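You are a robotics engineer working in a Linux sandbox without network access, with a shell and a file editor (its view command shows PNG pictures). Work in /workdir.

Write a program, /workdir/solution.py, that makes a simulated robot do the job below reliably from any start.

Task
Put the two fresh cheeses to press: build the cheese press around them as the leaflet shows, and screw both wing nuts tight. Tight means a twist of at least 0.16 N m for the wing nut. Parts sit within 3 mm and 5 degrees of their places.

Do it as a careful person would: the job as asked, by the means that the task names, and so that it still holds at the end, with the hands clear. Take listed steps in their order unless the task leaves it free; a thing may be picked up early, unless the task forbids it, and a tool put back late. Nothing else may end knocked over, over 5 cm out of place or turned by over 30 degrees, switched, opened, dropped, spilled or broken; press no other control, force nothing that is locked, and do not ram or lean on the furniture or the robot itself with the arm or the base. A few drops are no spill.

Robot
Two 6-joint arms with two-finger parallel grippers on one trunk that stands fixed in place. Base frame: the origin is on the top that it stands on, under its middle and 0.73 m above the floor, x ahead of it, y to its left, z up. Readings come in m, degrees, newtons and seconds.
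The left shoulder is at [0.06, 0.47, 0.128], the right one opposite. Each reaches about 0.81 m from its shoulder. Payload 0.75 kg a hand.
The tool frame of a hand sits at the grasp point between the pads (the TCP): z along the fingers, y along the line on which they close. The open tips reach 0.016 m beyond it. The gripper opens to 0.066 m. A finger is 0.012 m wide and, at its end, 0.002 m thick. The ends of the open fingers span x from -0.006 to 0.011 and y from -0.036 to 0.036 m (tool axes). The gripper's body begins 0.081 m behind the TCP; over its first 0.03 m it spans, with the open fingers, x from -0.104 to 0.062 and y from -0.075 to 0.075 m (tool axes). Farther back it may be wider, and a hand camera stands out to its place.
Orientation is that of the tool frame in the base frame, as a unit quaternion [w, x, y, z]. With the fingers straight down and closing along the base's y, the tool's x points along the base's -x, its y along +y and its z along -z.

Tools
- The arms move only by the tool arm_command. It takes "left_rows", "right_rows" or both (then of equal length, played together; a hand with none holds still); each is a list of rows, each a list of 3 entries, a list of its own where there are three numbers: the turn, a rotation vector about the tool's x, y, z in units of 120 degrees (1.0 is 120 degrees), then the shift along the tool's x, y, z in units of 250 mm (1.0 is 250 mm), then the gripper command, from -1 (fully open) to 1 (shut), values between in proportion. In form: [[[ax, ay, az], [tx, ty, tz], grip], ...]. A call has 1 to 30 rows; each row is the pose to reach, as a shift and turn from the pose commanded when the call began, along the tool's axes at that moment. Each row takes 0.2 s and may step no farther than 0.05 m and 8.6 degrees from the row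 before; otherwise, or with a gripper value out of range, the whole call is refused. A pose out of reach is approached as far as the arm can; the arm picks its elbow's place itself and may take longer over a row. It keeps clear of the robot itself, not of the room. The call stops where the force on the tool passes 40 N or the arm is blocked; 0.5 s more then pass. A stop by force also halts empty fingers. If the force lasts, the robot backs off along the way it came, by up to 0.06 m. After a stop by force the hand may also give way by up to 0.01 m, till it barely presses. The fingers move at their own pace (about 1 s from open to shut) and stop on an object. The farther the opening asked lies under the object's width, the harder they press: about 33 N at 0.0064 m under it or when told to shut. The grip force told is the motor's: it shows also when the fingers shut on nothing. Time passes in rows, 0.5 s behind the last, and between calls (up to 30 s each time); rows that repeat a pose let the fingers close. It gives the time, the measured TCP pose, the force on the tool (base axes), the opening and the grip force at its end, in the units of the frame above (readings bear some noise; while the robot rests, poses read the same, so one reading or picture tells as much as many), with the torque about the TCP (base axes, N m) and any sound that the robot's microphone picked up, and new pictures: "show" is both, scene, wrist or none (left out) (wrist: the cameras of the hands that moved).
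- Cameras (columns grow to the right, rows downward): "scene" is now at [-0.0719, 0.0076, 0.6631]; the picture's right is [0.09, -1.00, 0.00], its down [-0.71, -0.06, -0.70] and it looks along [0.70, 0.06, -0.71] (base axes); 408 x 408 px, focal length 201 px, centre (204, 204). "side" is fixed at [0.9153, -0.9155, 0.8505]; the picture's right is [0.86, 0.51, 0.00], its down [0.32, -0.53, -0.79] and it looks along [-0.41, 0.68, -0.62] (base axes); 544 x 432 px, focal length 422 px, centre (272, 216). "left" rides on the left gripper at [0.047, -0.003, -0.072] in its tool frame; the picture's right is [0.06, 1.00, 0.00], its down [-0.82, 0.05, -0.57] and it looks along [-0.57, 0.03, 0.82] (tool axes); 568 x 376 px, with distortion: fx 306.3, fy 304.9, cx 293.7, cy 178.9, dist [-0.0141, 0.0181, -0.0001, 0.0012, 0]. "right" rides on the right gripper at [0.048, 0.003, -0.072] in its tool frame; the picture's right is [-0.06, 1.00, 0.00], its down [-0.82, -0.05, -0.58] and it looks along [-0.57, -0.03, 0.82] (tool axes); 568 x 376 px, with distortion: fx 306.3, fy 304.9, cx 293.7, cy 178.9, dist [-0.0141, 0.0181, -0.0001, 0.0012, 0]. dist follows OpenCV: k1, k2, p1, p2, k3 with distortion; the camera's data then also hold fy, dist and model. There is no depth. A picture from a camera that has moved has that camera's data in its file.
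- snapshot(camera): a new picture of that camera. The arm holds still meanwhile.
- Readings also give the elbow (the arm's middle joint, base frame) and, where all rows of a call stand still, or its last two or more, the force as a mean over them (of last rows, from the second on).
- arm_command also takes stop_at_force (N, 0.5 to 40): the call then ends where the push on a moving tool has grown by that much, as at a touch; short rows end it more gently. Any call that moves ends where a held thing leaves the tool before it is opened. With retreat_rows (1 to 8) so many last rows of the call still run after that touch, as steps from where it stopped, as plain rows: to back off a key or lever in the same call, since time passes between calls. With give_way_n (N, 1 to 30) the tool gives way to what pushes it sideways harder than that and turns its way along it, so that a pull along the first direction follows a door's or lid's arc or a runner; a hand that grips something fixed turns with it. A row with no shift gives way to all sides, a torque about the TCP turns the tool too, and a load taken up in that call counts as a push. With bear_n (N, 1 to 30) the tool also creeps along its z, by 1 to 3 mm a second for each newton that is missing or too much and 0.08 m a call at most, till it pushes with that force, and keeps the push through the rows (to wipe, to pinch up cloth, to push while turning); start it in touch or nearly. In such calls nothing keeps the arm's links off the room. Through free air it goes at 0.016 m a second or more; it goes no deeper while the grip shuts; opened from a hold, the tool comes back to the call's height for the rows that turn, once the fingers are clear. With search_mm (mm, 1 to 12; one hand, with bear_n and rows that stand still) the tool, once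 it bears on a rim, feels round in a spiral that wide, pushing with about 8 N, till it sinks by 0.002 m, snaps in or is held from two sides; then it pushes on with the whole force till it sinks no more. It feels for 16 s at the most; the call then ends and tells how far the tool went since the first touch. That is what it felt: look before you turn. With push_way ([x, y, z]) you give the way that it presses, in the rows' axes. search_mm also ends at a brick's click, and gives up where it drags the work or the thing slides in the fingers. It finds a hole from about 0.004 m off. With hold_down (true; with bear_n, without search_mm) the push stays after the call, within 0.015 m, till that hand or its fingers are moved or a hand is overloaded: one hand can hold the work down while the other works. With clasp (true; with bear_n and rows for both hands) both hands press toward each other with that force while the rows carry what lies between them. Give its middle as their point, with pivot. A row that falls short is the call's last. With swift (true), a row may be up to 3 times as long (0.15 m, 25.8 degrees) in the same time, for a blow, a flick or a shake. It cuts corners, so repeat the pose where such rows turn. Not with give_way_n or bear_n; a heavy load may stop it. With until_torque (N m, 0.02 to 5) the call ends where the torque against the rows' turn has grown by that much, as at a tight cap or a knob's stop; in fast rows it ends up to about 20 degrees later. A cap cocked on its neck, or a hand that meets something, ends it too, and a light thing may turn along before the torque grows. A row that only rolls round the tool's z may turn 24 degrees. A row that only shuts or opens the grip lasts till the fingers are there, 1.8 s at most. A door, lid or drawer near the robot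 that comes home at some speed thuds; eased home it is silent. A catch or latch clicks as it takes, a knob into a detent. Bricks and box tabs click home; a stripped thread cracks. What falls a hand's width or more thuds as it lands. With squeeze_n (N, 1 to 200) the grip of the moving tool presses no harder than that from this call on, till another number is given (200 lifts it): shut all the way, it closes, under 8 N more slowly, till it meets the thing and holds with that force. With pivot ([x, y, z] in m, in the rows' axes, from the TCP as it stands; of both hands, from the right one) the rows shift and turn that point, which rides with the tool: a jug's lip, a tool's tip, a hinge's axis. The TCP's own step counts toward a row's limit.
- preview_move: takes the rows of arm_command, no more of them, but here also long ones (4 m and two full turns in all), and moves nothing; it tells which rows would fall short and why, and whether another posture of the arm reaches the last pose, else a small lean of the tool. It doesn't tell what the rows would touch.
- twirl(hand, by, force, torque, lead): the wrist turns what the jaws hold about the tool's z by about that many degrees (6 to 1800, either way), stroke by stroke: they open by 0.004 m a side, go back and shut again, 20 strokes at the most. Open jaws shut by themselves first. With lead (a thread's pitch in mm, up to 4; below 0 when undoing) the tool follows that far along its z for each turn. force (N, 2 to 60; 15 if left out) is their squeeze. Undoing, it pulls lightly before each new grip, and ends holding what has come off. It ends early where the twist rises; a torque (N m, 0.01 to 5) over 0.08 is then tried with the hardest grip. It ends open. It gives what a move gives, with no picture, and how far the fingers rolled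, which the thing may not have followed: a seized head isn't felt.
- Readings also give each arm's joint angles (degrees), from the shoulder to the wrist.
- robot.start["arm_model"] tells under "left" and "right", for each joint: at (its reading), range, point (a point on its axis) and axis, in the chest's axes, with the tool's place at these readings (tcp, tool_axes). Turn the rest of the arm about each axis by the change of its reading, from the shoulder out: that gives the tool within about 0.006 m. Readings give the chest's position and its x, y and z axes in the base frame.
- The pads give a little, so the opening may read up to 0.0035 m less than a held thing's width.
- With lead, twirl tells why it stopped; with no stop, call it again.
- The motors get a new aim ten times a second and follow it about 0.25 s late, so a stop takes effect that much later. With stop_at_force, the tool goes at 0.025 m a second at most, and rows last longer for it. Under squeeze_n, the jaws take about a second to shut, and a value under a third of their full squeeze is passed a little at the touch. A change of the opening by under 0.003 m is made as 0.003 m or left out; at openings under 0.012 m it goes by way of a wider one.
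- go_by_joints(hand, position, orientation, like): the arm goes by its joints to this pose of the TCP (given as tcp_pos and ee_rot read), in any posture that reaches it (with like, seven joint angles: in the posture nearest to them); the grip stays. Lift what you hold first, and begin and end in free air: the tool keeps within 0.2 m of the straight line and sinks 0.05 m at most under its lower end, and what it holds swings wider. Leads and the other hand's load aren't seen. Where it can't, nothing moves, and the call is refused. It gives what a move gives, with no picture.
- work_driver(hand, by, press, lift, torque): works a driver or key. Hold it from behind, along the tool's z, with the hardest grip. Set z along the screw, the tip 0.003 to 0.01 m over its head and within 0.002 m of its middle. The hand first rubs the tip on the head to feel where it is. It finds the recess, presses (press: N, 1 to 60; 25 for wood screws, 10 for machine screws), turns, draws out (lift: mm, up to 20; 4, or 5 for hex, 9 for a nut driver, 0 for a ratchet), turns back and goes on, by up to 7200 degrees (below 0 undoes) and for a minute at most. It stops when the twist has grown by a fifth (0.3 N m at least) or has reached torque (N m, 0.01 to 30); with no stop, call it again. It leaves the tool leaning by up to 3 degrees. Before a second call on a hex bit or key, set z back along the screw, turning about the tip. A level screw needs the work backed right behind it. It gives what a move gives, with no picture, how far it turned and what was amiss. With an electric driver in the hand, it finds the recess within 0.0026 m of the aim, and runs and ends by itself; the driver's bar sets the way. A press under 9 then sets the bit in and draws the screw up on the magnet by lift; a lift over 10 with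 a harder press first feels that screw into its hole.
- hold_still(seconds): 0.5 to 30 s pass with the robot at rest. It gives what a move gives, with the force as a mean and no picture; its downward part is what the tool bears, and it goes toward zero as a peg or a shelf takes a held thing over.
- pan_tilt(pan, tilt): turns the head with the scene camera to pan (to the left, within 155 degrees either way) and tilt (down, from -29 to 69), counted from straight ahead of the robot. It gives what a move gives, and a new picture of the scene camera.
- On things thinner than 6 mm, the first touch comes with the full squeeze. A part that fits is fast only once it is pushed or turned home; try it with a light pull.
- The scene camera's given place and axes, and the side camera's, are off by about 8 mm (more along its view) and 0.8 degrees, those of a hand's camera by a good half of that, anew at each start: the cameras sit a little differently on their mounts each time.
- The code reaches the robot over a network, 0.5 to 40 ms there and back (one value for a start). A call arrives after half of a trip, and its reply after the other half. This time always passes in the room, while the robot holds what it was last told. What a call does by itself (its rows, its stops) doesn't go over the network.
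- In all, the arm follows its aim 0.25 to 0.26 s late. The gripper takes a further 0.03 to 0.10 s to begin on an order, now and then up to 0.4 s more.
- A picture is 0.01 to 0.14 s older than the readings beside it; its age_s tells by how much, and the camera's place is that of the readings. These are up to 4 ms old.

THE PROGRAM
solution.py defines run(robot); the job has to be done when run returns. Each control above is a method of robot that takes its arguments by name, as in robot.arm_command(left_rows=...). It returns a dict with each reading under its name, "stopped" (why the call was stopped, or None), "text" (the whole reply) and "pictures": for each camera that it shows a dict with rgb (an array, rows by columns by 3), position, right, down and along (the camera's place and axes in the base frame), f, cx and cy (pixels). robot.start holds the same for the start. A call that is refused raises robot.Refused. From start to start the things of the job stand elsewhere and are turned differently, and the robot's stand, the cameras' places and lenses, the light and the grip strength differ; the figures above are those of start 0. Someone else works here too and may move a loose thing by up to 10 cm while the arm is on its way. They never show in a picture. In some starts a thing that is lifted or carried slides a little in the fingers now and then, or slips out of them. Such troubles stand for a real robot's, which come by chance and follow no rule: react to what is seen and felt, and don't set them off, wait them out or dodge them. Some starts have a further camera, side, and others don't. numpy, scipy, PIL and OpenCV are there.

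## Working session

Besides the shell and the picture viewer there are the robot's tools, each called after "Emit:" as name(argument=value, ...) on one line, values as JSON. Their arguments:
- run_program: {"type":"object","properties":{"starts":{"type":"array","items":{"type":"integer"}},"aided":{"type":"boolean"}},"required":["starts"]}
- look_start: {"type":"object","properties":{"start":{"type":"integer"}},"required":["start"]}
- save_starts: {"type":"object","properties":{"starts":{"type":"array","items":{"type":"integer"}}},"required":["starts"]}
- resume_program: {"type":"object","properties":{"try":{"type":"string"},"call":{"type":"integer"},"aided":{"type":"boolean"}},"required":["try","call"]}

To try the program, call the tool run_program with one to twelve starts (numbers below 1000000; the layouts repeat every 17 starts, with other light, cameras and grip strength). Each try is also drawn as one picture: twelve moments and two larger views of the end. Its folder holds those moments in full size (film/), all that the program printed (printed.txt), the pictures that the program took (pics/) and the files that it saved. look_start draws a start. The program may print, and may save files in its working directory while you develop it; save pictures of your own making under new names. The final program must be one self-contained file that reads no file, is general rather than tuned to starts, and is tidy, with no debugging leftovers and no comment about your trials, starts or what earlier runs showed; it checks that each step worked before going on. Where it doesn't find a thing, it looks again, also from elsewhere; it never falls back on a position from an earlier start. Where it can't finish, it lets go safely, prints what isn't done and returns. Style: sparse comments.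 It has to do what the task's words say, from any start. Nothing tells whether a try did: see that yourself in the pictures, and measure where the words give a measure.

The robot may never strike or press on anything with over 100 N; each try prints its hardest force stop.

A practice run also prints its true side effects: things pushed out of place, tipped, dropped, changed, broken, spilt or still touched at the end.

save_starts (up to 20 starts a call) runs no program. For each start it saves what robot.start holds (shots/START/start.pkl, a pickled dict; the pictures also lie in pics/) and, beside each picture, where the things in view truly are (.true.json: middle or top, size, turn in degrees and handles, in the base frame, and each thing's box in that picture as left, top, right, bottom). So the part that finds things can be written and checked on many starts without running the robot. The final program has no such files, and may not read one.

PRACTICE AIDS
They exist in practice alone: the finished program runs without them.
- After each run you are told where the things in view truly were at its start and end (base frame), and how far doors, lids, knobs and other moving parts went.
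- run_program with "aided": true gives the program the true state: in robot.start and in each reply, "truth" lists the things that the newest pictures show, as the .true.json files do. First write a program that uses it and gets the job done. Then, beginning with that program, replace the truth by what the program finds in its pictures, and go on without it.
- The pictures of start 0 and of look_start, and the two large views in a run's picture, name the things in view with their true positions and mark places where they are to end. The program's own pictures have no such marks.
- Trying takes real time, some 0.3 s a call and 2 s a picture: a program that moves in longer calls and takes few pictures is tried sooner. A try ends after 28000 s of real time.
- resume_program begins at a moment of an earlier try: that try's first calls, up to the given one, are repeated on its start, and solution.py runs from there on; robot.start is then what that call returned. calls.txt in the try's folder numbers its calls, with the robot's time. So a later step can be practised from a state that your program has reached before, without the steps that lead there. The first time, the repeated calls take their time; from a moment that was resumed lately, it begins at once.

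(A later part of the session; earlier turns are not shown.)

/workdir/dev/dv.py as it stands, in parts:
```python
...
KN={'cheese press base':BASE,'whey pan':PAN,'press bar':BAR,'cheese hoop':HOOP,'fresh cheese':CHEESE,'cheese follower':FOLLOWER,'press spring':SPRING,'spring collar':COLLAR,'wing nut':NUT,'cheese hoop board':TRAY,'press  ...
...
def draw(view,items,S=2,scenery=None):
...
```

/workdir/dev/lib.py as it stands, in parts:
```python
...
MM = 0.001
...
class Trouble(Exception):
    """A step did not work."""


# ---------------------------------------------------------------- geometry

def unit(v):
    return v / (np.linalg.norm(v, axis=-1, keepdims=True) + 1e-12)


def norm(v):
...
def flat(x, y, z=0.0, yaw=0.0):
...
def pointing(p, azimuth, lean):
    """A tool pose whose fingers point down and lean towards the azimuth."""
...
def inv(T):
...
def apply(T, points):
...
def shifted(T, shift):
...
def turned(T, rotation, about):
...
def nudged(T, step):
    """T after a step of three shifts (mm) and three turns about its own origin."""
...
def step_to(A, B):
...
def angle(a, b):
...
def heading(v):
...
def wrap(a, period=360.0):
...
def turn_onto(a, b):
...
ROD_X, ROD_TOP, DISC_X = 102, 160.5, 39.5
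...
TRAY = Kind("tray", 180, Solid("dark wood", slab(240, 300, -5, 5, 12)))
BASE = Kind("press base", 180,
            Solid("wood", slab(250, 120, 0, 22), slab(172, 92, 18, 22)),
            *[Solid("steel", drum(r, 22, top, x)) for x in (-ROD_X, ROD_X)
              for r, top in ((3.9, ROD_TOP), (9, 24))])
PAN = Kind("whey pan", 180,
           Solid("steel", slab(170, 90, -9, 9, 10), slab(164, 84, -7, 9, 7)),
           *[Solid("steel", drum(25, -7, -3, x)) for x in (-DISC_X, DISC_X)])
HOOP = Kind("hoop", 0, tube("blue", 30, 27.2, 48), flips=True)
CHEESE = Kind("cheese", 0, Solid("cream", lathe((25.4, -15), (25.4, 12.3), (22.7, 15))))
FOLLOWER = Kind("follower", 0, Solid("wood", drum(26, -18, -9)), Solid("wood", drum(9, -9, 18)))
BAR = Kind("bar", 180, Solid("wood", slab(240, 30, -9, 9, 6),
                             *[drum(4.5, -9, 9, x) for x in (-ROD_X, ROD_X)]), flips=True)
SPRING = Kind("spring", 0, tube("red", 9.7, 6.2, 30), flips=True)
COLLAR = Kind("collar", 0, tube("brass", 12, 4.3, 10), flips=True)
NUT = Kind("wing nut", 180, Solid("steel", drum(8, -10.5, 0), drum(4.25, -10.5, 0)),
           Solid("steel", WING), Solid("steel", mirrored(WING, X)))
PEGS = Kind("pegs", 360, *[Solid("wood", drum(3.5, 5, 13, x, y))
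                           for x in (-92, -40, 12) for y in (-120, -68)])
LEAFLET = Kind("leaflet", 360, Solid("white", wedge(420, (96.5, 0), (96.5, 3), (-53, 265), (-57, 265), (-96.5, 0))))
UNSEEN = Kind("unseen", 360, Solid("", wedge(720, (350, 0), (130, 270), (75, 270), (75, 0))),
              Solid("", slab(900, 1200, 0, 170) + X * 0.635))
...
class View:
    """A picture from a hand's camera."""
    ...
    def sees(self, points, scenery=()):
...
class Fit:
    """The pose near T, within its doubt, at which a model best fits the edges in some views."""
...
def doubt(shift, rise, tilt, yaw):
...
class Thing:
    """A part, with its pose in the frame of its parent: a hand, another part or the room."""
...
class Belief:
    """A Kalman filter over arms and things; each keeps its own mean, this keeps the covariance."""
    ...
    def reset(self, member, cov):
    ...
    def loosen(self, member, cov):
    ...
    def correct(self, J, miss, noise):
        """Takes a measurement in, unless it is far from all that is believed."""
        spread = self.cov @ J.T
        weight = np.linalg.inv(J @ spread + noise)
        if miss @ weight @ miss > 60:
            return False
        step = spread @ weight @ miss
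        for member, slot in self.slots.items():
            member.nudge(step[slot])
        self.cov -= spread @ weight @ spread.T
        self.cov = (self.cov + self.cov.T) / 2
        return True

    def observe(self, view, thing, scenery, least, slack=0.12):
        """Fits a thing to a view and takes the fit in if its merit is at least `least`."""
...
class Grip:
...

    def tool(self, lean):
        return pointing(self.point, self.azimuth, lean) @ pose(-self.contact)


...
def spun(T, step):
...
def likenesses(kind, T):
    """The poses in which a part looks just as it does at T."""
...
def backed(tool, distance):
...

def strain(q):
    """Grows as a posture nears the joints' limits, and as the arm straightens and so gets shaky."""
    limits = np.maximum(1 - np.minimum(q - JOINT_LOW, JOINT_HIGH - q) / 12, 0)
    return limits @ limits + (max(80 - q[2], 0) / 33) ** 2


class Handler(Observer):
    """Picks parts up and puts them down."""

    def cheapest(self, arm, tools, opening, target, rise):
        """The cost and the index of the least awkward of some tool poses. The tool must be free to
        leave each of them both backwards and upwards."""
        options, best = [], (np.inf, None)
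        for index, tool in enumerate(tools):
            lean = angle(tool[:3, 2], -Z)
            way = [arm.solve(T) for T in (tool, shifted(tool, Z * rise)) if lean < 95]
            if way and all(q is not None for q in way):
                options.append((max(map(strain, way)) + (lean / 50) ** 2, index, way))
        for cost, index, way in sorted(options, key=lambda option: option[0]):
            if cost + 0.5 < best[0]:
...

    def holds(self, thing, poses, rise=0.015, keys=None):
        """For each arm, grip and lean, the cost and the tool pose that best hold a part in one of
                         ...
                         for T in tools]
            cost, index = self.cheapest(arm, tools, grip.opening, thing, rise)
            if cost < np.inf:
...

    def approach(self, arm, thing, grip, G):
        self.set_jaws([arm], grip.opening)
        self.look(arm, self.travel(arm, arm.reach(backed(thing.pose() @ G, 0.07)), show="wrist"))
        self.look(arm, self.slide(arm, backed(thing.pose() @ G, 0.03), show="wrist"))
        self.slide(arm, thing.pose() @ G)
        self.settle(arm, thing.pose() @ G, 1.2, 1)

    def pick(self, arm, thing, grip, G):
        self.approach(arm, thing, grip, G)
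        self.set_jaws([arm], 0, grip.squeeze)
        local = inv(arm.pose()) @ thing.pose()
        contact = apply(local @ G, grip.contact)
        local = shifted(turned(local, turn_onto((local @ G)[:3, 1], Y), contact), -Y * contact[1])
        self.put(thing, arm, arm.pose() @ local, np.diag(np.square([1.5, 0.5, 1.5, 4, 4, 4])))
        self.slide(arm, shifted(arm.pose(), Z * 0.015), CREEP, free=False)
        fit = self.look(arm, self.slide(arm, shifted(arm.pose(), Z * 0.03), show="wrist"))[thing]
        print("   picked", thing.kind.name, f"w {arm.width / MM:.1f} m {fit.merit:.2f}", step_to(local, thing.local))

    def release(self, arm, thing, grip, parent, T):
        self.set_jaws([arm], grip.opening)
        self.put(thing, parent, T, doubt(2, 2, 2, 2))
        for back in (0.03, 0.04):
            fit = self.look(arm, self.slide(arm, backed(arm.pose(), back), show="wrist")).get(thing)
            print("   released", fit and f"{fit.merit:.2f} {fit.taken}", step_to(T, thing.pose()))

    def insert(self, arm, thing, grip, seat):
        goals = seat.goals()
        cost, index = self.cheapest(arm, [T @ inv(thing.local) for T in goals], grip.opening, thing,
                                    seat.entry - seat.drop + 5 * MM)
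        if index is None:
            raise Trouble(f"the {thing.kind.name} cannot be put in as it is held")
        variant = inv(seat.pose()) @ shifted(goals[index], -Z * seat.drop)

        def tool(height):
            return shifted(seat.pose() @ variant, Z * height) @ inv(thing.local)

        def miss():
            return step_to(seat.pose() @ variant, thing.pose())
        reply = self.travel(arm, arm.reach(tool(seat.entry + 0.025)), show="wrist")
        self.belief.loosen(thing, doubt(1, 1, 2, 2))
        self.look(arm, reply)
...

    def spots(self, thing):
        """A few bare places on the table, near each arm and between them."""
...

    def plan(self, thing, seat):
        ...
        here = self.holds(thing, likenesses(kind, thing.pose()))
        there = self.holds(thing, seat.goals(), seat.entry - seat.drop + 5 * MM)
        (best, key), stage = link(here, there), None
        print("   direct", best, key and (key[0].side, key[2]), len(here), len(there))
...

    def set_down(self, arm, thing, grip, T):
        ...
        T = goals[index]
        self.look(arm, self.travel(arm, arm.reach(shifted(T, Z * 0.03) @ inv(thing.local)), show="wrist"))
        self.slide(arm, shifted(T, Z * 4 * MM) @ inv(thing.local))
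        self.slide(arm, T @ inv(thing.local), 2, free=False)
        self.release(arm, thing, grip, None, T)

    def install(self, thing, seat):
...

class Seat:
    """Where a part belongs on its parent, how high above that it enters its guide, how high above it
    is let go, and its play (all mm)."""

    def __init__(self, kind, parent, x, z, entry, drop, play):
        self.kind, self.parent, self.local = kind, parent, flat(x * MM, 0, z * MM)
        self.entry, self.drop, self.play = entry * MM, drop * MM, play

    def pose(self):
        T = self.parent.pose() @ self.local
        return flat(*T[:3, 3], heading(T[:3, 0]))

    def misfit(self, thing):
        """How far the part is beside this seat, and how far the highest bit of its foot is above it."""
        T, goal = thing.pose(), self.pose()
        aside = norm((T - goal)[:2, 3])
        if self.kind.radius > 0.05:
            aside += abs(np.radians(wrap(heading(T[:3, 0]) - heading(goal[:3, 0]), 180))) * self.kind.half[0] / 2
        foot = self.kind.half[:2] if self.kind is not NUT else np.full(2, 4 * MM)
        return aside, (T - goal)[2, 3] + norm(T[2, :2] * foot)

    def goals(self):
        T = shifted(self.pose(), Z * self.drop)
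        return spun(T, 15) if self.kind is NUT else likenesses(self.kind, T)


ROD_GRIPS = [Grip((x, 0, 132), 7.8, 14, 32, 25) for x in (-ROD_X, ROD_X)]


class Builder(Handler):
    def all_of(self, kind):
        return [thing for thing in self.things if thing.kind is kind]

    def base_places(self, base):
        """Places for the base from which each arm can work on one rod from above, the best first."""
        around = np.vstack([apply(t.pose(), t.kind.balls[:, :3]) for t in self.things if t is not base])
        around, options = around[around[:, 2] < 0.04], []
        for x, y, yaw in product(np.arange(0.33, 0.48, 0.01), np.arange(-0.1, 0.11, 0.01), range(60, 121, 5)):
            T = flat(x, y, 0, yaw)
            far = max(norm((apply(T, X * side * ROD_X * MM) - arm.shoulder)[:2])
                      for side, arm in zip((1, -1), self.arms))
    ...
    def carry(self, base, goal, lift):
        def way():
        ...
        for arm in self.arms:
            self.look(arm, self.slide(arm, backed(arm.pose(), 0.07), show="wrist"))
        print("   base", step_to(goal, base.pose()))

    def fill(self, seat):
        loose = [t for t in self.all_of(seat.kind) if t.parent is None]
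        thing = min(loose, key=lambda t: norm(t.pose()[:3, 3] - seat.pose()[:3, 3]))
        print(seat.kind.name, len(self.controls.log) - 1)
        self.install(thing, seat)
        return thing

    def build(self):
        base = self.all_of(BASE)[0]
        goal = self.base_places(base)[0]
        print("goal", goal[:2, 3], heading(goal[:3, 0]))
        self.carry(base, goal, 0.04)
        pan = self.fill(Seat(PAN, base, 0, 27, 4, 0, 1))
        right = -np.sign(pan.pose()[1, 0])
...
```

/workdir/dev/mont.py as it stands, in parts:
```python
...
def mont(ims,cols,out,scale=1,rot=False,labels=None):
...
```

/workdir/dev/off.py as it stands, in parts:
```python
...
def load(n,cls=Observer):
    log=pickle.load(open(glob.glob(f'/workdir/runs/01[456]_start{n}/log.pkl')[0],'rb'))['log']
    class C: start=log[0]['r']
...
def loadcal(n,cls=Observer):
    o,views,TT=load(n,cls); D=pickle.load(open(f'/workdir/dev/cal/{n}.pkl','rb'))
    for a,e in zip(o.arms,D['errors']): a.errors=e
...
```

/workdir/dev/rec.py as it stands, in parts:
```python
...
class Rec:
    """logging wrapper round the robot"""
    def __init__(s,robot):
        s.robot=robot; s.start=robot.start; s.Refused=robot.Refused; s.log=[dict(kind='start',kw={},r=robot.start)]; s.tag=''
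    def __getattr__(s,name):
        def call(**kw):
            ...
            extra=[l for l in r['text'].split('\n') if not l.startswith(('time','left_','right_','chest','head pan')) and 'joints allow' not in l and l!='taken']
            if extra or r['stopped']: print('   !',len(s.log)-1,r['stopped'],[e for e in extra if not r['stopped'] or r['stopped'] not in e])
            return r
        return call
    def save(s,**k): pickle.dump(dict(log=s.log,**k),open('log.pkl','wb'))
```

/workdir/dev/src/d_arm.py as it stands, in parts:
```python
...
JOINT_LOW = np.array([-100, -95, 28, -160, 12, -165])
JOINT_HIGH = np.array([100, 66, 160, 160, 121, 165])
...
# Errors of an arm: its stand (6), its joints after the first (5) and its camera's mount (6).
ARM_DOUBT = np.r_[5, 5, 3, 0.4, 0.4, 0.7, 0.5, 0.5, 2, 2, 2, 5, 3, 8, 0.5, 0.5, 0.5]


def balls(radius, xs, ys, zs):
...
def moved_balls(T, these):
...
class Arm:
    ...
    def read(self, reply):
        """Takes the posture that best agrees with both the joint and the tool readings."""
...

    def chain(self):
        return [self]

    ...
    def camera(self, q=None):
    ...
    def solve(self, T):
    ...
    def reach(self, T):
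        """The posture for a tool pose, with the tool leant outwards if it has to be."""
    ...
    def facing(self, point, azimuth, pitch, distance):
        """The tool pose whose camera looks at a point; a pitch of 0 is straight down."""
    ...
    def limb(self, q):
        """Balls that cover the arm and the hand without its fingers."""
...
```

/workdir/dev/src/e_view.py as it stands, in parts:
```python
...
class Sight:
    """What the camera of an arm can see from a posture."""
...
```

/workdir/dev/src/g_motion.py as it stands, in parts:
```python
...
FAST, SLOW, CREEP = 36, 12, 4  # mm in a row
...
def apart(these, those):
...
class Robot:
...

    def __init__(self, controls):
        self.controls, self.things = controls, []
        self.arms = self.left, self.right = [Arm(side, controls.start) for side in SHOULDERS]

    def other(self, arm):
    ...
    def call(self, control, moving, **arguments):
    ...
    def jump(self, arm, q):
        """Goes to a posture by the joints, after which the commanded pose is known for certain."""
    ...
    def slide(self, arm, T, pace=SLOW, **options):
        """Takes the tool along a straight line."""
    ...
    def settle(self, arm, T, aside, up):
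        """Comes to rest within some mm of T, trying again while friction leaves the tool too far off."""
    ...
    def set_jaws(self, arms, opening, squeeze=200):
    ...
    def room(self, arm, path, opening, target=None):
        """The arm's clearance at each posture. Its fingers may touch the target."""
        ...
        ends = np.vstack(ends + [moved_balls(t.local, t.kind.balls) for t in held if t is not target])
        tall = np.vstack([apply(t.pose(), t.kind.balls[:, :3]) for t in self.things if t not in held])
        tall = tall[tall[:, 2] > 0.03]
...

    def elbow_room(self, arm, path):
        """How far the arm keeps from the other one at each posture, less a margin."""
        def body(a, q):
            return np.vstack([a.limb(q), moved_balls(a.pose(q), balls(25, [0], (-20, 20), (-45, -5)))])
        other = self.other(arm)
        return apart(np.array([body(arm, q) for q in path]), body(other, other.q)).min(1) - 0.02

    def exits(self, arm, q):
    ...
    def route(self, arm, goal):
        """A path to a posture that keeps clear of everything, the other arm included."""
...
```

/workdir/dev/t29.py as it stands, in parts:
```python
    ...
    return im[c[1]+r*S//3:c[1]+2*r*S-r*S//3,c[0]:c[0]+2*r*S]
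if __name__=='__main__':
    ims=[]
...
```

```bash
cd /workdir/dev
python3 - <<'E'
def sub(f,a,b):
    s=open('src/'+f).read(); assert s.count(a)==1,(f,a,s.count(a)); open('src/'+f,'w').write(s.replace(a,b))
sub('g_motion.py','''    def elbow_room(self, arm, path):
        """How far the arm keeps from the other one at each posture, less a margin."""
        def body(a, q):
            return np.vstack([a.limb(q), moved_balls(a.pose(q), balls(25, [0], (-20, 20), (-45, -5)))])
        other = self.other(arm)
        return apart(np.array([body(arm, q) for q in path]), body(other, other.q)).min(1) - 0.02
''','''    def elbow_room(self, arm, path, coming=()):
        """How far, less a margin, the arm keeps from the other one as that is now and is going to be."""
        def body(a, q):
            return np.vstack([a.limb(q), moved_balls(a.pose(q), balls(25, [0], (-20, 20), (-45, -5)))])
        other = self.other(arm)
        return apart(np.array([body(arm, q) for q in path]),
                     np.vstack([body(other, q) for q in (other.q, *coming)])).min(1) - 0.02
''')
sub('f_belief.py','''        weight = np.linalg.inv(J @ spread + noise)
        if miss @ weight @ miss > 60:
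            return False
''','''        weight = np.linalg.inv(J @ spread + noise)
        surprise = miss @ weight @ miss
        if surprise > 50:
            return False
        weight /= max(surprise / 15, 1)
''')
sub('d_arm.py','''ARM_DOUBT = np.r_[5, 5, 3, 0.4, 0.4, 0.7, 0.5, 0.5, 2, 2, 2, 5, 3, 8, 0.5, 0.5, 0.5]
''','''ARM_DOUBT = np.r_[5, 5, 3, 0.4, 0.4, 0.7, 0.5, 0.5, 2, 2, 2, 5, 3, 8, 0.5, 0.5, 0.5]
ARM_DRIFT = np.r_[[0.2] * 3, [0.01] * 3, [0.02] * 2, [0.06] * 3, [0] * 6]
''')
E
cat > src/h_look.py <<'E'
# ---------------------------------------------------------------- looking

# Tool poses of the right arm for a survey: x, y, z, azimuth and lean.
SURVEY = [(0.55, -0.45, 0.28, -120, -30), (0.32, -0.35, 0.26, 0, -15), (0.32, -0.12, 0.26, 0, 0),
          (0.42, -0.15, 0.25, 70, 0), (0.55, -0.25, 0.28, 180, -30), (0.5, -0.55, 0.28, 90, 0),
          (0.35, -0.55, 0.28, 60, 0)]
PARKED = np.array([0, -15, 100, 0, 90, 0])
LEAST = 0.42  # the merit from which on a fit is trusted


def strain(q):
    """Grows as a posture nears the joints' limits, and as the arm straightens and so gets shaky."""
    limits = np.maximum(1 - np.minimum(q - JOINT_LOW, JOINT_HIGH - q) / 12, 0)
    return limits @ limits + (max(80 - q[2], 0) / 33) ** 2


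class Observer(Robot):
    """Keeps the belief up to date from the hands' cameras."""

    def __init__(self, controls):
        super().__init__(controls)
        self.belief = Belief()
        for arm in self.arms:
            self.belief.reset(arm, np.diag(ARM_DOUBT ** 2))

    def add(self, kind, T, cov):
        self.things.append(Thing(kind, T))
        self.belief.reset(self.things[-1], cov)
        return self.things[-1]

    def put(self, thing, parent, T, cov):
        """From now on the thing is believed to be at T and to move with its parent."""
        thing.parent, thing.local = parent, inv(parent.pose()) @ T if parent else T
        self.belief.reset(thing, cov)

    def all_of(self, kind):
        return [thing for thing in self.things if thing.kind is kind]

    def scenery(self, but=None):
        return [(t.kind, t.pose()) for t in self.things if t is not but and t.kind is not UNSEEN]

    def travel(self, arm, goal, **options):
        self.belief.loosen(arm, np.diag(ARM_DRIFT ** 2))
        return super().travel(arm, goal, **options)

    def park(self, arm):
        if np.abs(arm.q - PARKED).max() > 2:
            self.travel(arm, PARKED)

    def view(self, arm, reply=None):
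        reply = reply or self.call("snapshot", [], camera=arm.side)
        return View(reply["pictures"][arm.side], arm, self.other(arm))

    def study(self, view, slack=0.12, skip=None):
        """Fits the things in a view, the large ones first."""
        fits = {}
        for thing in sorted(self.things, key=lambda t: -t.kind.radius):
            if thing is not skip and thing.kind not in (LEAFLET, PEGS, UNSEEN):
                if view.sees(thing.points()).mean() > 0.12:
                    fits[thing] = self.belief.observe(view, thing, self.scenery(thing), LEAST, slack)
        return fits

    def track(self, views, thing, wide):
        """Follows a thing that may have shifted by as much as `wide`; gives the merit of its fit."""
        for view in views:
            self.study(view, skip=thing)
        scenery, T = self.scenery(thing), thing.pose()
        near, far = [Fit(views, thing.kind, T, cov, scenery) for cov in (doubt(0.7, 0.7, 0.7, 0.7), wide)]
        if far.merit > max(near.merit + 0.06, LEAST):
            note("      shifted", thing.kind.name, near.merit, far.merit, step_to(T, far.pose))
            self.put(thing, thing.parent, far.pose, doubt(1, 1, 1.5, 1.5))
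        fits = [self.belief.observe(view, thing, scenery, LEAST) for view in views]
        return max(fit.merit * fit.taken for fit in fits)

    def vantage(self, arm, points, but=None, unlike=(), coming=()):
        """The posture from which the arm's camera best sees these points, and from a new side."""
        centre, scenery, options = points.mean(0), self.scenery(but), []
        sides = [view.camera()[:3, 3] - centre for view in unlike]
        for azimuth, pitch, distance in product(range(0, 360, 20), (15, 40, 65), (0.18, 0.24, 0.32)):
            q = arm.solve(arm.facing(centre, azimuth, pitch, distance))
            if q is not None:
                novelty = min([angle(arm.camera(q)[:3, 3] - centre, side) for side in sides], default=90)
                options.append((strain(q) / 2 + distance / 0.08 + (max(70 - novelty, 0) / 30) ** 2
                                + abs(pitch - 45) / 50 + norm(q - arm.q) / 300, q))
        found = []
        for cost, q in sorted(options, key=lambda option: option[0]):
            if len(found) > 2 and cost > sorted(option[0] for option in found)[2]:
                break
            if min(self.room(arm, [q], arm.width)[0], self.elbow_room(arm, [q], coming)[0]) > 0.015:
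                seen = Sight(arm, q, self.other(arm)).sees(points, scenery).mean()
                if seen > 0.15:
                    found.append((cost + 7 * (1 - seen), q))
        for _, q in sorted(found, key=lambda option: option[0])[:3]:
            with suppress(Trouble):
                self.route(arm, q)
                return q
        return None

    def behold(self, arm, points, **options):
        """A view of these points, if the arm can get one."""
        q = self.vantage(arm, points, **options)
        return [] if q is None else [self.view(arm, self.travel(arm, q, show="wrist"))]

    def survey(self, arm):
        side, views = 1 if arm is self.right else -1, []
        for x, y, z, azimuth, lean in SURVEY:
            q = arm.reach(pointing((x, side * y, z), side * azimuth, lean))
            views.append(self.view(arm, self.travel(arm, q, show="wrist")))
        self.park(arm)
        return views


E
python3 - <<'E'
def sub(f,a,b):
    s=open('/workdir/dev/src/'+f).read(); assert s.count(a)==1,(f,a,s.count(a)); open('/workdir/dev/src/'+f,'w').write(s.replace(a,b))
sub('f_belief.py','''    def chain(self):
''','''    def points(self):
        return apply(self.pose(), self.kind.balls[:, :3])

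    def chain(self):
''')
sub('g_motion.py','np.vstack([apply(t.pose(), t.kind.balls[:, :3]) for t in self.things if t not in held])','np.vstack([t.points() for t in self.things if t not in held])')
s=open('/workdir/dev/src/i_handle.py').read()
a=s.index('def strain(q)'); b=s.index('class Handler')
s=s[:a]+'''def sliding(tool):
    """How a held part may shift between the pads."""
    R = block_diag(tool[:3, :3], tool[:3, :3])
    return R @ np.diag(np.square([3, 0.4, 4, 1.5, 8, 2])) @ R.T


'''+s[b:]
s=s.replace('''    def cheapest(self, arm, tools, opening, target, rise):
        """The cost and the index of the least awkward of some tool poses. The tool must be free to
        leave each of them both backwards and upwards."""
''','''    def cheapest(self, arm, tools, opening, target, rise, fine=False):
        """The cost and the index of the least awkward of some tool poses. The tool must be free to
        leave each of them both backwards and upwards; for fine work its camera should look down."""
''').replace('''                options.append((max(map(strain, way)) + (lean / 50) ** 2, index, way))
''','''                pitch = angle(tool[:3, :3] @ arm.mount[:3, 2], -Z)
                options.append((max(map(strain, way)) + (lean / 50) ** 2
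                                + fine * (max(pitch - 45, 0) / 15) ** 2, index, way))
''').replace('def holds(self, thing, poses, rise=0.015, keys=None)','def holds(self, thing, poses, rise=0.015, fine=False, keys=None)').replace('self.cheapest(arm, tools, grip.opening, thing, rise)','self.cheapest(arm, tools, grip.opening, thing, rise, fine)')
a=s.index('    def approach('); b=s.index('    def spots(')
s=s[:a]+'''    def approach(self, arm, thing, grip, G):
        """Brings the open jaws around a part; G is the tool's pose in the part's frame."""
        self.set_jaws([arm], grip.opening)
        planned = thing.pose()
        reply = self.travel(arm, arm.reach(backed(planned @ G, 0.07)), show="wrist")
        for back in (0.03, 0):
            merit = self.track([self.view(arm, reply)], thing, doubt(5, 1, 2, 6))
            note("   approach %.2f" % merit, step_to(planned, thing.pose()))
            if merit < LEAST:
                raise Lost(thing)
            if norm((thing.pose() - planned)[:3, 3]) > 6 * MM:
                raise Trouble(f"the {thing.kind.name} has moved")
            reply = self.slide(arm, backed(thing.pose() @ G, back), show="wrist" if back else "none")
        self.settle(arm, thing.pose() @ G, 1.2, 1)

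    def pick(self, arm, thing, grip, G):
        self.approach(arm, thing, grip, G)
        self.set_jaws([arm], 0, grip.squeeze)
        note("   width %.1f" % (arm.width / MM))
        if not grip.fits(arm.width):
            raise Lost(thing)
        local = inv(arm.pose()) @ thing.pose()
        contact = apply(local @ G, grip.contact)
        local = shifted(turned(local, turn_onto((local @ G)[:3, 1], Y), contact), -Y * contact[1])
        self.put(thing, arm, arm.pose() @ local, np.diag(np.square([1.5, 0.5, 1.5, 3, 3, 3])))
        self.slide(arm, shifted(arm.pose(), Z * 0.015), CREEP, free=False)
        self.check_hold(arm, thing, grip, self.slide(arm, shifted(arm.pose(), Z * 0.03), show="wrist"))
        note("   picked", step_to(local, thing.local))

    def check_hold(self, arm, thing, grip, reply):
        if not grip.fits(arm.width):
            raise Lost(thing)
        view = self.view(arm, reply)
        self.belief.loosen(thing, doubt(0.5, 0.5, 1, 1))
        merit = self.track([view], thing, sliding(arm.pose()))
        note("   hold %.2f" % merit)
        return view

    def release(self, arm, thing, grip):
        """Lets go and backs off; gives the views on the way."""
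        self.set_jaws([arm], grip.opening)
        self.put(thing, None, thing.pose(), doubt(2, 2, 2, 2))
        return [self.view(arm, self.slide(arm, backed(arm.pose(), back), show="wrist")) for back in (0.03, 0.04)]

    def insert(self, arm, thing, grip, seat):
        """Lowers a held part into its seat while the other arm watches, hopping until it enters."""
        goals, watcher = seat.goals(), self.other(arm)
        index = self.cheapest(arm, [T @ inv(thing.local) for T in goals], grip.opening, thing, seat.rise, True)[1]
        if index is None:
            raise Trouble(f"the {thing.kind.name} cannot be put in as it is held")
        variant = inv(seat.pose()) @ shifted(goals[index], -Z * seat.drop)

        def tool(height):
            return shifted(seat.pose() @ variant, Z * height) @ inv(thing.local)

        def look():
            for view in [self.view(a) for a in eyes]:
                fits = self.study(view)
                note("      look", view.arm.side, {t.kind.name[-4:]: round(float(f.merit), 2) * (1 if f.taken else -1) for t, f in fits.items() if t is thing or t.chain()[-1].kind is BASE}, step_to(seat.pose() @ variant, thing.pose()) - np.r_[0, 0, seat.entry / MM, 0, 0, 0])

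        own = self.check_hold(arm, thing, grip, self.travel(arm, arm.reach(tool(seat.entry + 0.02)), show="wrist"))
        self.slide(arm, tool(seat.entry + 7 * MM))
        coming = [arm.reach(T) for T in (tool(seat.drop), backed(tool(seat.drop), 0.07))]
        views = self.behold(watcher, thing.points(), but=thing, unlike=[own], coming=coming)
        eyes = [arm] + [view.arm for view in views]
        for view in views + [self.view(arm)]:
            fits = self.study(view)
            note("      look", view.arm.side, {t.kind.name[-4:]: round(float(f.merit), 2) * (1 if f.taken else -1) for t, f in fits.items() if t is thing or t.chain()[-1].kind is BASE}, step_to(seat.pose() @ variant, thing.pose()) - np.r_[0, 0, seat.entry / MM, 0, 0, 0])
        inside = max(seat.entry - 3 * MM, min(seat.entry / 2, 1.6 * MM))
        for attempt in range(12):
            self.settle(arm, tool(seat.entry + 3.5 * MM), seat.play / 2, 2)
            note("   hover", step_to(seat.pose() @ variant, thing.pose()) - np.r_[0, 0, seat.entry / MM, 0, 0, 0], arm.q.round())
            for push in (0, 2 * MM):
                self.slide(arm, tool(inside - 2 * MM - push), 2, free=False)
                if seat.misfit(thing.pose())[1] < inside - 0.5 * MM:
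                    break
            note("   probe", push, step_to(seat.pose() @ variant, thing.pose()) - np.r_[0, 0, seat.entry / MM, 0, 0, 0])
            self.belief.loosen(thing, doubt(1, 1, 2, 1))
            self.belief.loosen(seat.parent.thing.chain()[-1], doubt(0.7, 0.05, 0.05, 0.4))
            look()
            aside, height = seat.misfit(thing.pose())
            note("   aside %.1f above %.1f" % (aside / MM, (height - inside) / MM))
            if height < inside and aside < (seat.play + 1.2) * MM:
                break
            self.slide(arm, tool(seat.entry + 6 * MM))
        else:
            raise Trouble(f"the {thing.kind.name} does not go in")
        if inside - seat.drop > 3 * MM:
            self.slide(arm, tool(seat.drop), CREEP, free=False)
            note("   down ", step_to(seat.pose() @ variant, thing.pose()))
        views = self.release(arm, thing, grip)
        self.confirm(thing, seat, variant, views + [self.view(a) for a in eyes[1:]])

    def confirm(self, thing, seat, variant, views):
        """Takes a part as seated unless the views show it better somewhere else."""
        self.put(thing, None, seat.pose() @ variant, doubt(2, 2, 2, 2))
        self.belief.loosen(seat.parent.thing.chain()[-1], doubt(0.7, 0.05, 0.05, 0.4))
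        for view in views:
            self.study(view, skip=thing)
        T, scenery = seat.pose() @ variant, self.scenery(thing)
        snug = doubt(seat.play * 0.7, 0.15, 0.15, 5 if thing.kind is NUT else 0.4)
        home = Fit(views, thing.kind, T, snug, scenery)
        astray = Fit(views, thing.kind, shifted(T, Z * seat.entry / 2), doubt(2, seat.entry / MM / 2 + 1, 4, 2), scenery)
        best = astray if astray.merit > home.merit + 0.05 else home
        aside, height = seat.misfit(best.pose)
        note("   confirm %.2f %.2f aside %.1f height %.1f" % (home.merit, astray.merit, aside / MM, height / MM), step_to(T, home.pose), step_to(T, astray.pose))
        if best.merit < LEAST * 0.8:
            raise Lost(thing)
        if aside > (seat.play + 1.2) * MM or height > 1.8 * MM:
            self.put(thing, None, best.pose, doubt(1, 1, 1, 1))
            raise Trouble(f"the {thing.kind.name} is not in its seat")
        self.put(thing, seat.parent.thing, T, snug)
        for view in views:
            self.belief.observe(view, thing, scenery, LEAST)
        seat.thing = thing

'''+s[b:]
s=s.replace('''seat.goals(), seat.entry - seat.drop + 5 * MM)
        (best''','''seat.goals(), seat.rise, True)
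        (best''').replace('print(','note(')
s=s.replace('''        self.look(arm, self.travel(arm, arm.reach(shifted(T, Z * 0.03) @ inv(thing.local)), show="wrist"))
''','''        reply = self.travel(arm, arm.reach(shifted(T, Z * 0.03) @ inv(thing.local)), show="wrist")
        self.check_hold(arm, thing, grip, reply)
''').replace('''        self.release(arm, thing, grip, None, T)
''','''        views = self.release(arm, thing, grip)
        self.put(thing, None, pose(thing.pose()[:3, 3] * [1, 1, 0] + T[:3, 3] * Z, T[:3, :3]), doubt(2, 0.3, 0.5, 3))
        merit = self.track(views, thing, doubt(4, 1, 5, 8))
        note("   set down %.2f" % merit, step_to(T, thing.pose()))
        if merit < LEAST:
            raise Lost(thing)
''')
s=s.replace('''    def tool(self, lean):
''','''    def fits(self, width):
        return max(self.width - 4.5 * MM, self.width / 2) < width < self.width + 3 * MM

    def tool(self, lean):
''')
open('/workdir/dev/src/i_handle.py','w').write(s)
sub('a_geom.py','''    """A step did not work."""
''','''    """A step did not work."""


class Lost(Trouble):
    def __init__(self, thing):
        super().__init__(f"a {thing.kind.name} is not where it should be")
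        self.thing = thing
''')
s=open('/workdir/dev/src/j_press.py').read()
a=s.index('class Seat'); b=s.index('ROD_GRIPS =')
s=s[:a]+'''class Seat:
    """Where a part belongs in the part of its parent seat (x to the left, z up), how high above that it
    enters its guide, how high above it is let go, and its play (all mm)."""

    def __init__(self, kind, parent=None, x=0, z=0, entry=0, drop=0, play=0):
        self.kind, self.parent, self.local, self.thing = kind, parent, flat(x * MM, 0, z * MM), None
        self.entry, self.drop, self.rise, self.play = entry * MM, drop * MM, (entry - drop + 5) * MM, play

    def frame(self):
        T = self.thing.pose()
        return flat(*T[:3, 3], 90 + wrap(heading(T[:3, 0]) - 90, 180) * bool(self.kind.spin))

    def pose(self):
        return self.parent.frame() @ self.local

    def misfit(self, T):
        """How far a part at T is beside this seat, and how far the highest bit of its foot is above it."""
        goal = self.pose()
        aside = norm((T - goal)[:2, 3])
        if self.kind.radius > 0.05:
            aside += abs(np.radians(wrap(heading(T[:3, 0]) - heading(goal[:3, 0]), 180))) * self.kind.half[0] / 2
        foot = self.kind.half[:2] if self.kind is not NUT else np.full(2, 4 * MM)
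        return aside, (T - goal)[2, 3] + norm(T[2, :2] * foot)

    def goals(self):
        T = shifted(self.pose(), Z * self.drop)
        return spun(T, 15) if self.kind is NUT else likenesses(self.kind, T)


def leaflet():
    """The seats in the order in which they are to be filled."""
    base = Seat(BASE)
    pan = Seat(PAN, base, 0, 27, 4, 0, 1)
    hoops = [Seat(HOOP, pan, x, 17, 4, 0, 1.6) for x in (-DISC_X, DISC_X)]
    return [base, pan, *hoops,
            *[Seat(CHEESE, hoop, 0, -5, 44, 31, 1.4) for hoop in hoops],
            *[Seat(FOLLOWER, hoop, 0, 28, 14, 0, 1.2) for hoop in hoops],
            Seat(BAR, base, 0, 99, 70.5, 0, 0.7),
            *[Seat(kind, base, x, z, entry, 0, play) for kind, z, entry, play in (
                (SPRING, 123, 52.5, 1.6), (COLLAR, 143, 22.5, 0.8), (NUT, 169, 2.5, 0.8)) for x in (ROD_X, -ROD_X)]]


'''+s[b:]
s=s.replace('''    def all_of(self, kind):
        return [thing for thing in self.things if thing.kind is kind]
''','''    def __init__(self, controls):
        super().__init__(controls)
        self.seats = leaflet()
''').replace('np.vstack([apply(t.pose(), t.kind.balls[:, :3]) for t in self.things if t is not base])','np.vstack([t.points() for t in self.things if t is not base])')
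s=s.replace('self.look(arm, self.slide(arm, backed(arm.pose(), 0.07), show="wrist"))','self.study(self.view(arm, self.slide(arm, backed(arm.pose(), 0.07), show="wrist")))').replace('print(','note(')
a=s.index('    def fill(')
s=s[:a]+'''    def fill(self, seat):
        loose = [t for t in self.all_of(seat.kind) if t.parent is None]
        if seat.kind is BASE:
            self.carry(loose[0], self.base_places(loose[0])[0], 0.04)
            seat.thing = loose[0]
        else:
            self.install(min(loose, key=lambda t: norm(t.pose()[:3, 3] - seat.pose()[:3, 3])), seat)

    def build(self):
        for seat in self.seats:
            if seat.thing is None:
                self.fill(seat)
'''
open('/workdir/dev/src/j_press.py','w').write(s)
E
cat > build.sh <<'E'
cd /workdir/dev; cat src/*.py > lib.py; cat >> lib.py <<'F'


def note(*a):
    print(*[round(float(x), 2) if isinstance(x, float) else x.round(1) if isinstance(x, np.ndarray) else x for x in a], flush=True)
F
E
cat > aid.py <<'E'
from dv import *
from rec import Rec
import os,lib,io,traceback
KK={k.name:k for k in KN.values()}
SHARED={'K'+k.name:k for k in vars(lib).values() if isinstance(k,Kind)}
class Pk(pickle.Pickler):
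    def persistent_id(s,x):
        if isinstance(x,Kind): return 'K'+x.name
        if isinstance(x,Rec): return 'rec'
def dump(o,name):
    with open(name,'wb') as f: Pk(f).dump(o)
def undump(name,R=None):
    class U(pickle.Unpickler):
        def persistent_load(s,k): return R if k=='rec' else SHARED[k]
    return U(open(name,'rb')).load()
class Dev(Builder):
    def fill(s,seat):
        n=s.controls.count(); i=s.seats.index(seat); dump(s,f'state_{i}_{n}.pkl'); t=time.time(); c=time.process_time()
        print(f'== {i} {seat.kind.name} call {n}',flush=True)
        super().fill(seat)
        print(f'   took {time.time()-t:.0f}s cpu {time.process_time()-c:.0f}s')
def begin(robot,cls=Dev):
    """start from the cached calibration of this start (102..118)"""
    n=int(os.getcwd().split('start')[-1]); R=Rec(robot); o=cls(R)
    D=pickle.load(open(f'/workdir/dev/cal/{n}.pkl','rb'))
    for a,e in zip(o.arms,D['errors']): a.errors=e; o.belief.reset(a,np.diag((ARM_DOUBT/8)**2))
    for k,T in D['things']: o.add(KK[k],T,doubt(.7,.4,.1 if angle(T[:3,2],Z)<1 else 3,.5 if KK[k].radius>.05 else 3))
    tr=min(of(o,TRAY),key=lambda t:t.pose()[1,3]); o.add(PEGS,tr.pose(),doubt(1,.1,.1,.5))
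    o.add(LEAFLET,pose(*D['leaflet']),doubt(2,.1,.1,1))
    for a in o.arms: o.jump(a,a.q-[0,8,0,0,0,0])
    for a in o.arms: o.park(a)
    return R,o
def resume(robot,pattern):
    f=sorted(glob.glob('/workdir/runs/'+pattern))[0]; R=Rec(robot,int(f[:-4].split('_')[-1])); o=undump(f,R)
    for a,b in zip(o.seats,leaflet()): a.__dict__.update({k:v for k,v in b.__dict__.items() if k not in('parent','thing')})
    return R,o
def of(o,k): return [t for t in o.things if t.kind is k]
def guarded(R,o,job):
    try: job()
    except Trouble as t: print('TROUBLE',t); print(traceback.format_exc()[-500:])
    finally: dump(o,f'state_end_{R.count()}.pkl'); R.save()
E
python3 - <<'E'
s=open('/workdir/dev/rec.py').read()
s=s.replace("def __init__(s,robot):\n","def __init__(s,robot,first=0):\n        s.first=first\n").replace("    def save(","    def count(s): return s.first+len(s.log)-1\n    def save(").replace("print('   !',len(s.log)-1,","print('   !',s.count(),")
open('/workdir/dev/rec.py','w').write(s)
E
bash build.sh; cat > ../solution.py <<'E'
import sys; sys.path.insert(0,'/workdir/dev')
from aid import *
def run(robot):
    R,o=begin(robot)
    guarded(R,o,o.build)
E
head -12 ../runs/026_start106/calls.txt | cut -c1-150; python3 -c "import aid"
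```

```text
1 0.9 s go_by_joints
2 1.8 s go_by_joints
3 5.4 s arm_command
4 8.1 s arm_command
5 11.7 s arm_command
6 15.7 s arm_command
7 18.2 s arm_command
8 20.4 s arm_command
9 21.9 s arm_command
10 23.5 s arm_command
11 26.8 s arm_command
12 29.2 s arm_command
```

```bash
cd /workdir; tail -1 runs/026_start106/calls.txt
```

```text
167 322.6 s arm_command
```

Emit:
run_program(starts=[106], aided=true)

```text
start 106: the program crashed; ended at 80 s after 32 calls; force stops 0; side effects: cp tray is still touched; picture: runs/027_start106/film.png
truly, at the start (base frame, m): cheese press base middle [0.431, -0.056, 0.08], turned 114.0 degrees; whey pan middle [0.451, -0.408, 0.019], turned -173.0 degrees; press bar middle [0.49, -0.277, 0.019], turned -173.0 degrees; cheese hoop middle [0.641, 0.12, 0.032], turned -159.0 degrees; fresh cheese middle [0.548, 0.187, 0.025], turned -144.0 degrees; cheese follower middle [0.427, 0.2, 0.028], turned 90.0 degrees; press spring middle [0.63, -0.431, 0.025], turned 97.0 degrees; spring collar middle [0.624, -0.381, 0.015], turned 97.0 degrees; cheese hoop middle [0.681, 0.357, 0.03], turned 114.0 degrees; fresh cheese middle [0.533, 0.365, 0.025], turned -134.0 degrees; cheese follower middle [0.474, 0.276, 0.028], turned 154.0 degrees; press spring middle [0.53, -0.496, 0.009], turned 10.0 degrees; spring collar middle [0.572, -0.388, 0.015], turned 97.0 degrees; wing nut middle [0.592, -0.482, 0.008], turned 58.0 degrees; wing nut middle [0.566, -0.336, 0.021], turned 97.0 degrees; leaflet middle [0.183, 0.002, 0.133], turned 97.0 degrees
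truly, at the end (base frame, m): cheese press base middle [0.383, -0.031, 0.08], turned 97.0 degrees; whey pan middle [0.382, -0.031, 0.039], turned -84.0 degrees; press bar middle [0.49, -0.277, 0.019], turned -173.0 degrees; cheese hoop middle [0.641, 0.12, 0.032], turned -159.0 degrees; fresh cheese middle [0.548, 0.187, 0.025], turned -144.0 degrees; cheese follower middle [0.427, 0.2, 0.028], turned 90.0 degrees; press spring middle [0.63, -0.431, 0.025], turned 97.0 degrees; spring collar middle [0.624, -0.381, 0.015], turned 97.0 degrees; cheese hoop middle [0.681, 0.357, 0.03], turned 114.0 degrees; fresh cheese middle [0.533, 0.365, 0.025], turned -134.0 degrees; cheese follower middle [0.474, 0.276, 0.028], turned 154.0 degrees; press spring middle [0.53, -0.496, 0.009], turned 10.0 degrees; spring collar middle [0.572, -0.388, 0.015], turned 97.0 degrees; wing nut middle [0.592, -0.482, 0.008], turned 58.0 degrees; wing nut middle [0.566, -0.336, 0.021], turned 97.0 degrees; leaflet middle [0.183, 0.002, 0.133], turned 97.0 degrees
== 0 press base call 4
   rod left 1.42 20.0
   rod right 1.29 20.0
   approach 0.81 [-0.9  0.3 -0.  -0.1 -0.1  0.1]
   approach 0.84 [-0.9  0.4 -0.  -0.1 -0.1  0.1]
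   approach 0.84 [ 0.5 -0.2 -0.1  0.   0.  -0.1]
   approach 0.84 [ 0.6 -0.2 -0.2  0.   0.  -0.1]
   widths [0.0076, 0.0076]
   rods [array([-1.02, -1.52,  0.12]), array([ 3.19, -1.27,  1.73])]
   base [ 2.1 -1.3  0.2 -0.  -0.1  1.5]
   took 38s cpu 4s
== 1 whey pan call 20
   direct 1.96 ('right', 10) 16 3
   approach 0.55 [-0.7  0.9  0.4 -0.  -0.  -0.2]
      shifted whey pan 0.48 0.69 [-2.  -3.2  0.3 -0.4 -1.4 -0.1]
   approach 0.69 [-2.8 -2.5  0.7 -0.4 -1.4 -0.3]
   width 2.3
   hold 0.71
   picked [ 0.2 -0.3 -0.7 -0.3  0.2 -0.2]
   hold 0.74
Traceback (most recent call last):
  File "solution.py", line 5, in run
    guarded(R,o,o.build)
    ~~~~~~~^^^^^^^^^^^^^
  File "/workdir/dev/aid.py", line 39, in guarded
    try: job()
         ~~~^^
  File "/workdir/dev/lib.py", line 1394, in build
    self.fill(seat)
    ~~~~~~~~~^^^^^^
  File "/workdir/dev/aid.py", line 20, in fill
    super().fill(seat)
    ~~~~~~~~~~~~^^^^^^
  File "/workdir/dev/lib.py", line 1389, in fill
    self.install(min(loose, key=lambda t: norm(t.pose()[:3, 3] - seat.pose()[:3, 3])), seat)
    ~~~~~~~~~~~~^^^^^^^^^^^^^^^^^^^^^^^^^^^^^^^^^^^^^^^^^^^^^^^^^^^^^^^^^^^^^^^^^^^^^^^^^^^^
  File "/workdir/dev/lib.py", line 1274, in install
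    return self.insert(arm, thing, grip, seat)
           ~~~~~~~~~~~^^^^^^^^^^^^^^^^^^^^^^^^
  File "/workdir/dev/lib.py", line 1165, in insert
    for view in views + [self.view(arm)]:
                         ~~~~~~~~~^^^^^
  File "/workdir/dev/lib.py", line 942, in view
    reply = reply or self.call("snapshot", [], camera=arm.side)
                     ~~~~~~~~~^^^^^^^^^^^^^^^^^^^^^^^^^^^^^^^^^
  File "/workdir/dev/lib.py", line 773, in call
    arm.read(reply)
    ~~~~~~~~^^^^^^^
  File "/workdir/dev/lib.py", line 386, in read
    q = JOINT_SIGNS[self.side] * np.delete(reply[self.side + "_joint angles"], 2)
                                           ~~~~~^^^^^^^^^^^^^^^^^^^^^^^^^^^^^
KeyError: 'left_joint angles'
```

```bash
cd /workdir/dev; sed -i 's/reply = reply or self.call("snapshot", \[\], camera=arm.side)/reply = reply or self.send({arm: [arm.aim]}, show="wrist")/' src/h_look.py; bash build.sh
```

```text
(no output)
```

Emit:
run_program(starts=[106], aided=true)

```text
start 106: the program ran to its end; ended at 61 s after 25 calls; force stops 0; side effects: none; picture: runs/028_start106/film.png
truly, at the start (base frame, m): cheese press base middle [0.431, -0.056, 0.08], turned 114.0 degrees; whey pan middle [0.451, -0.408, 0.019], turned -173.0 degrees; press bar middle [0.49, -0.277, 0.019], turned -173.0 degrees; cheese hoop middle [0.641, 0.12, 0.032], turned -159.0 degrees; fresh cheese middle [0.548, 0.187, 0.025], turned -144.0 degrees; cheese follower middle [0.427, 0.2, 0.028], turned 90.0 degrees; press spring middle [0.63, -0.431, 0.025], turned 97.0 degrees; spring collar middle [0.624, -0.381, 0.015], turned 97.0 degrees; cheese hoop middle [0.681, 0.357, 0.03], turned 114.0 degrees; fresh cheese middle [0.533, 0.365, 0.025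], turned -134.0 degrees; cheese follower middle [0.474, 0.276, 0.028], turned 154.0 degrees; press spring middle [0.53, -0.496, 0.009], turned 10.0 degrees; spring collar middle [0.572, -0.388, 0.015], turned 97.0 degrees; wing nut middle [0.592, -0.482, 0.008], turned 58.0 degrees; wing nut middle [0.566, -0.336, 0.021], turned 97.0 degrees; leaflet middle [0.183, 0.002, 0.133], turned 97.0 degrees
truly, at the end (base frame, m): cheese press base middle [0.38, -0.031, 0.08], turned 96.0 degrees; whey pan middle [0.46, -0.35, 0.019], turned -174.0 degrees; press bar middle [0.49, -0.277, 0.019], turned -173.0 degrees; cheese hoop middle [0.641, 0.12, 0.032], turned -159.0 degrees; fresh cheese middle [0.548, 0.187, 0.025], turned -144.0 degrees; cheese follower middle [0.427, 0.2, 0.028], turned 90.0 degrees; press spring middle [0.63, -0.431, 0.025], turned 97.0 degrees; spring collar middle [0.624, -0.381, 0.015], turned 97.0 degrees; cheese hoop middle [0.681, 0.357, 0.03], turned 114.0 degrees; fresh cheese middle [0.533, 0.365, 0.025], turned -134.0 degrees; cheese follower middle [0.474, 0.276, 0.028], turned 154.0 degrees; press spring middle [0.53, -0.496, 0.009], turned 10.0 degrees; spring collar middle [0.572, -0.388, 0.015], turned 97.0 degrees; wing nut middle [0.592, -0.482, 0.008], turned 58.0 degrees; wing nut middle [0.566, -0.336, 0.021], turned 97.0 degrees; press bar board middle [0.5, -0.356, 0.009], turned 97.0 degrees
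== 0 press base call 4
   rod left 1.42 20.0
   rod right 1.29 20.0
   approach 0.82 [-1.   0.3 -0.  -0.1 -0.1  0.1]
   approach 0.83 [-0.9  0.3 -0.  -0.1 -0.   0.1]
   approach 0.83 [ 0.5 -0.2 -0.1  0.   0.  -0.1]
   approach 0.85 [ 0.5 -0.1 -0.1  0.  -0.  -0.1]
   widths [0.0076, 0.0076]
   rods [array([-1.5 , -0.56, -0.13]), array([-0.3 , -0.09,  1.81])]
   base [-0.9 -0.7  0.2 -0.1 -0.1  0.5]
   took 35s cpu 4s
== 1 whey pan call 21
   direct 1.95 ('right', 10) 16 3
   approach 0.57 [-0.9  1.1  0.3 -0.  -0.  -0.5]
   approach 0.00 [-0.9  1.1  0.4 -0.  -0.  -0.5]
TROUBLE a whey pan is not where it should be
3, 3] - seat.pose()[:3, 3])), seat)
    ~~~~~~~~~~~~^^^^^^^^^^^^^^^^^^^^^^^^^^^^^^^^^^^^^^^^^^^^^^^^^^^^^^^^^^^^^^^^^^^^^^^^^^^^
  File "/workdir/dev/lib.py", line 1272, in install
    self.pick(arm, thing, grip, G)
    ~~~~~~~~~^^^^^^^^^^^^^^^^^^^^^
  File "/workdir/dev/lib.py", line 1116, in pick
    self.approach(arm, thing, grip, G)
    ~~~~~~~~~~~~~^^^^^^^^^^^^^^^^^^^^^
  File "/workdir/dev/lib.py", line 1109, in approach
    raise Lost(thing)
lib.Lost: a whey pan is not where it should be
```

```bash
cd /workdir; sed -n 11,200p runs/028_start106/printed.txt | cut -c1-170
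```

```text
   took 35s cpu 4s
== 1 whey pan call 21
   direct 1.95 ('right', 10) 16 3
   approach 0.57 [-0.9  1.1  0.3 -0.  -0.  -0.5]
   approach 0.00 [-0.9  1.1  0.4 -0.  -0.  -0.5]
TROUBLE a whey pan is not where it should be
3, 3] - seat.pose()[:3, 3])), seat)
    ~~~~~~~~~~~~^^^^^^^^^^^^^^^^^^^^^^^^^^^^^^^^^^^^^^^^^^^^^^^^^^^^^^^^^^^^^^^^^^^^^^^^^^^^
  File "/workdir/dev/lib.py", line 1272, in install
    self.pick(arm, thing, grip, G)
    ~~~~~~~~~^^^^^^^^^^^^^^^^^^^^^
  File "/workdir/dev/lib.py", line 1116, in pick
    self.approach(arm, thing, grip, G)
    ~~~~~~~~~~~~~^^^^^^^^^^^^^^^^^^^^^
  File "/workdir/dev/lib.py", line 1109, in approach
    raise Lost(thing)
lib.Lost: a whey pan is not where it should be
```

```bash
cd /workdir/dev; export OMP_NUM_THREADS=1 OPENBLAS_NUM_THREADS=1; cat > t36.py <<'E'
from aid import *
def replay(run,state,calls):
    """views of these calls under the belief of a saved state"""
    d=glob.glob(f'/workdir/runs/{run}_start*')[0]; L=pickle.load(open(d+'/log.pkl','rb')); log=L['log']; first=L.get('first',0)
    o=undump(sorted(glob.glob(f'{d}/state_{state}_*'))[0]); V=[]
    for i,l in enumerate(log):
        if i+first in calls and l['kind']!='snapshot':
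            for a in o.arms: a.read(l['r'])
            for a in o.arms:
                if a.side in l['r']['pictures']: V.append(View(l['r']['pictures'][a.side],a,o.other(a))); V[-1].call=i+first; V[-1].truth=l['r'].get('truth')
    return o,V
if __name__=='__main__':
    o,V=replay('027',1,range(21,33)); pan=of(o,PAN)[0]; print([v.call for v in V], pan.pose()[:3,3],heading(pan.pose()[:3,0]))
    ims=[]
    for v in V[:2]:
        for s in ((0,0,0,0,0,0),(-2.8,-2.5,0,0,0,0),(-2.8,2.5,0,0,0,0)):
            f=Fit([v],PAN,nudged(pan.pose(),np.array(s)),doubt(1,.3,.3,1),o.scenery(pan)); print(round(f.merit,2),step_to(pan.pose(),f.pose))
        ims+=[cv2.resize(v.rgb,None,fx=1.5,fy=1.5),cv2.resize(draw(v,[(PAN,pan.pose())],3),None,fx=.5,fy=.5,interpolation=cv2.INTER_AREA)]
    mont(ims,2,'m.png')
E
sed -i "s/pickle.dump(dict(log=s.log,\*\*k)/pickle.dump(dict(log=s.log,first=s.first,**k)/" rec.py; python3 t36.py
```

```text
[23, 24, 28, 29, 31] [ 0.45 -0.41  0.02] -172.51761425131943
0.81 [-0.83 -1.55  0.37 -0.84  0.18 -0.58]
0.83 [-1.8  -1.82  0.61 -0.43 -0.33 -0.38]
0.57 [-2.45  1.54  0.72 -0.34 -0.27 -0.39]
0.72 [-1.4  -1.63  0.57 -0.52 -0.39 -0.35]
0.72 [-1.46 -1.64  0.59 -0.5  -0.39 -0.35]
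0.52 [-1.87  1.64  0.89 -0.29 -0.13 -0.47]
```

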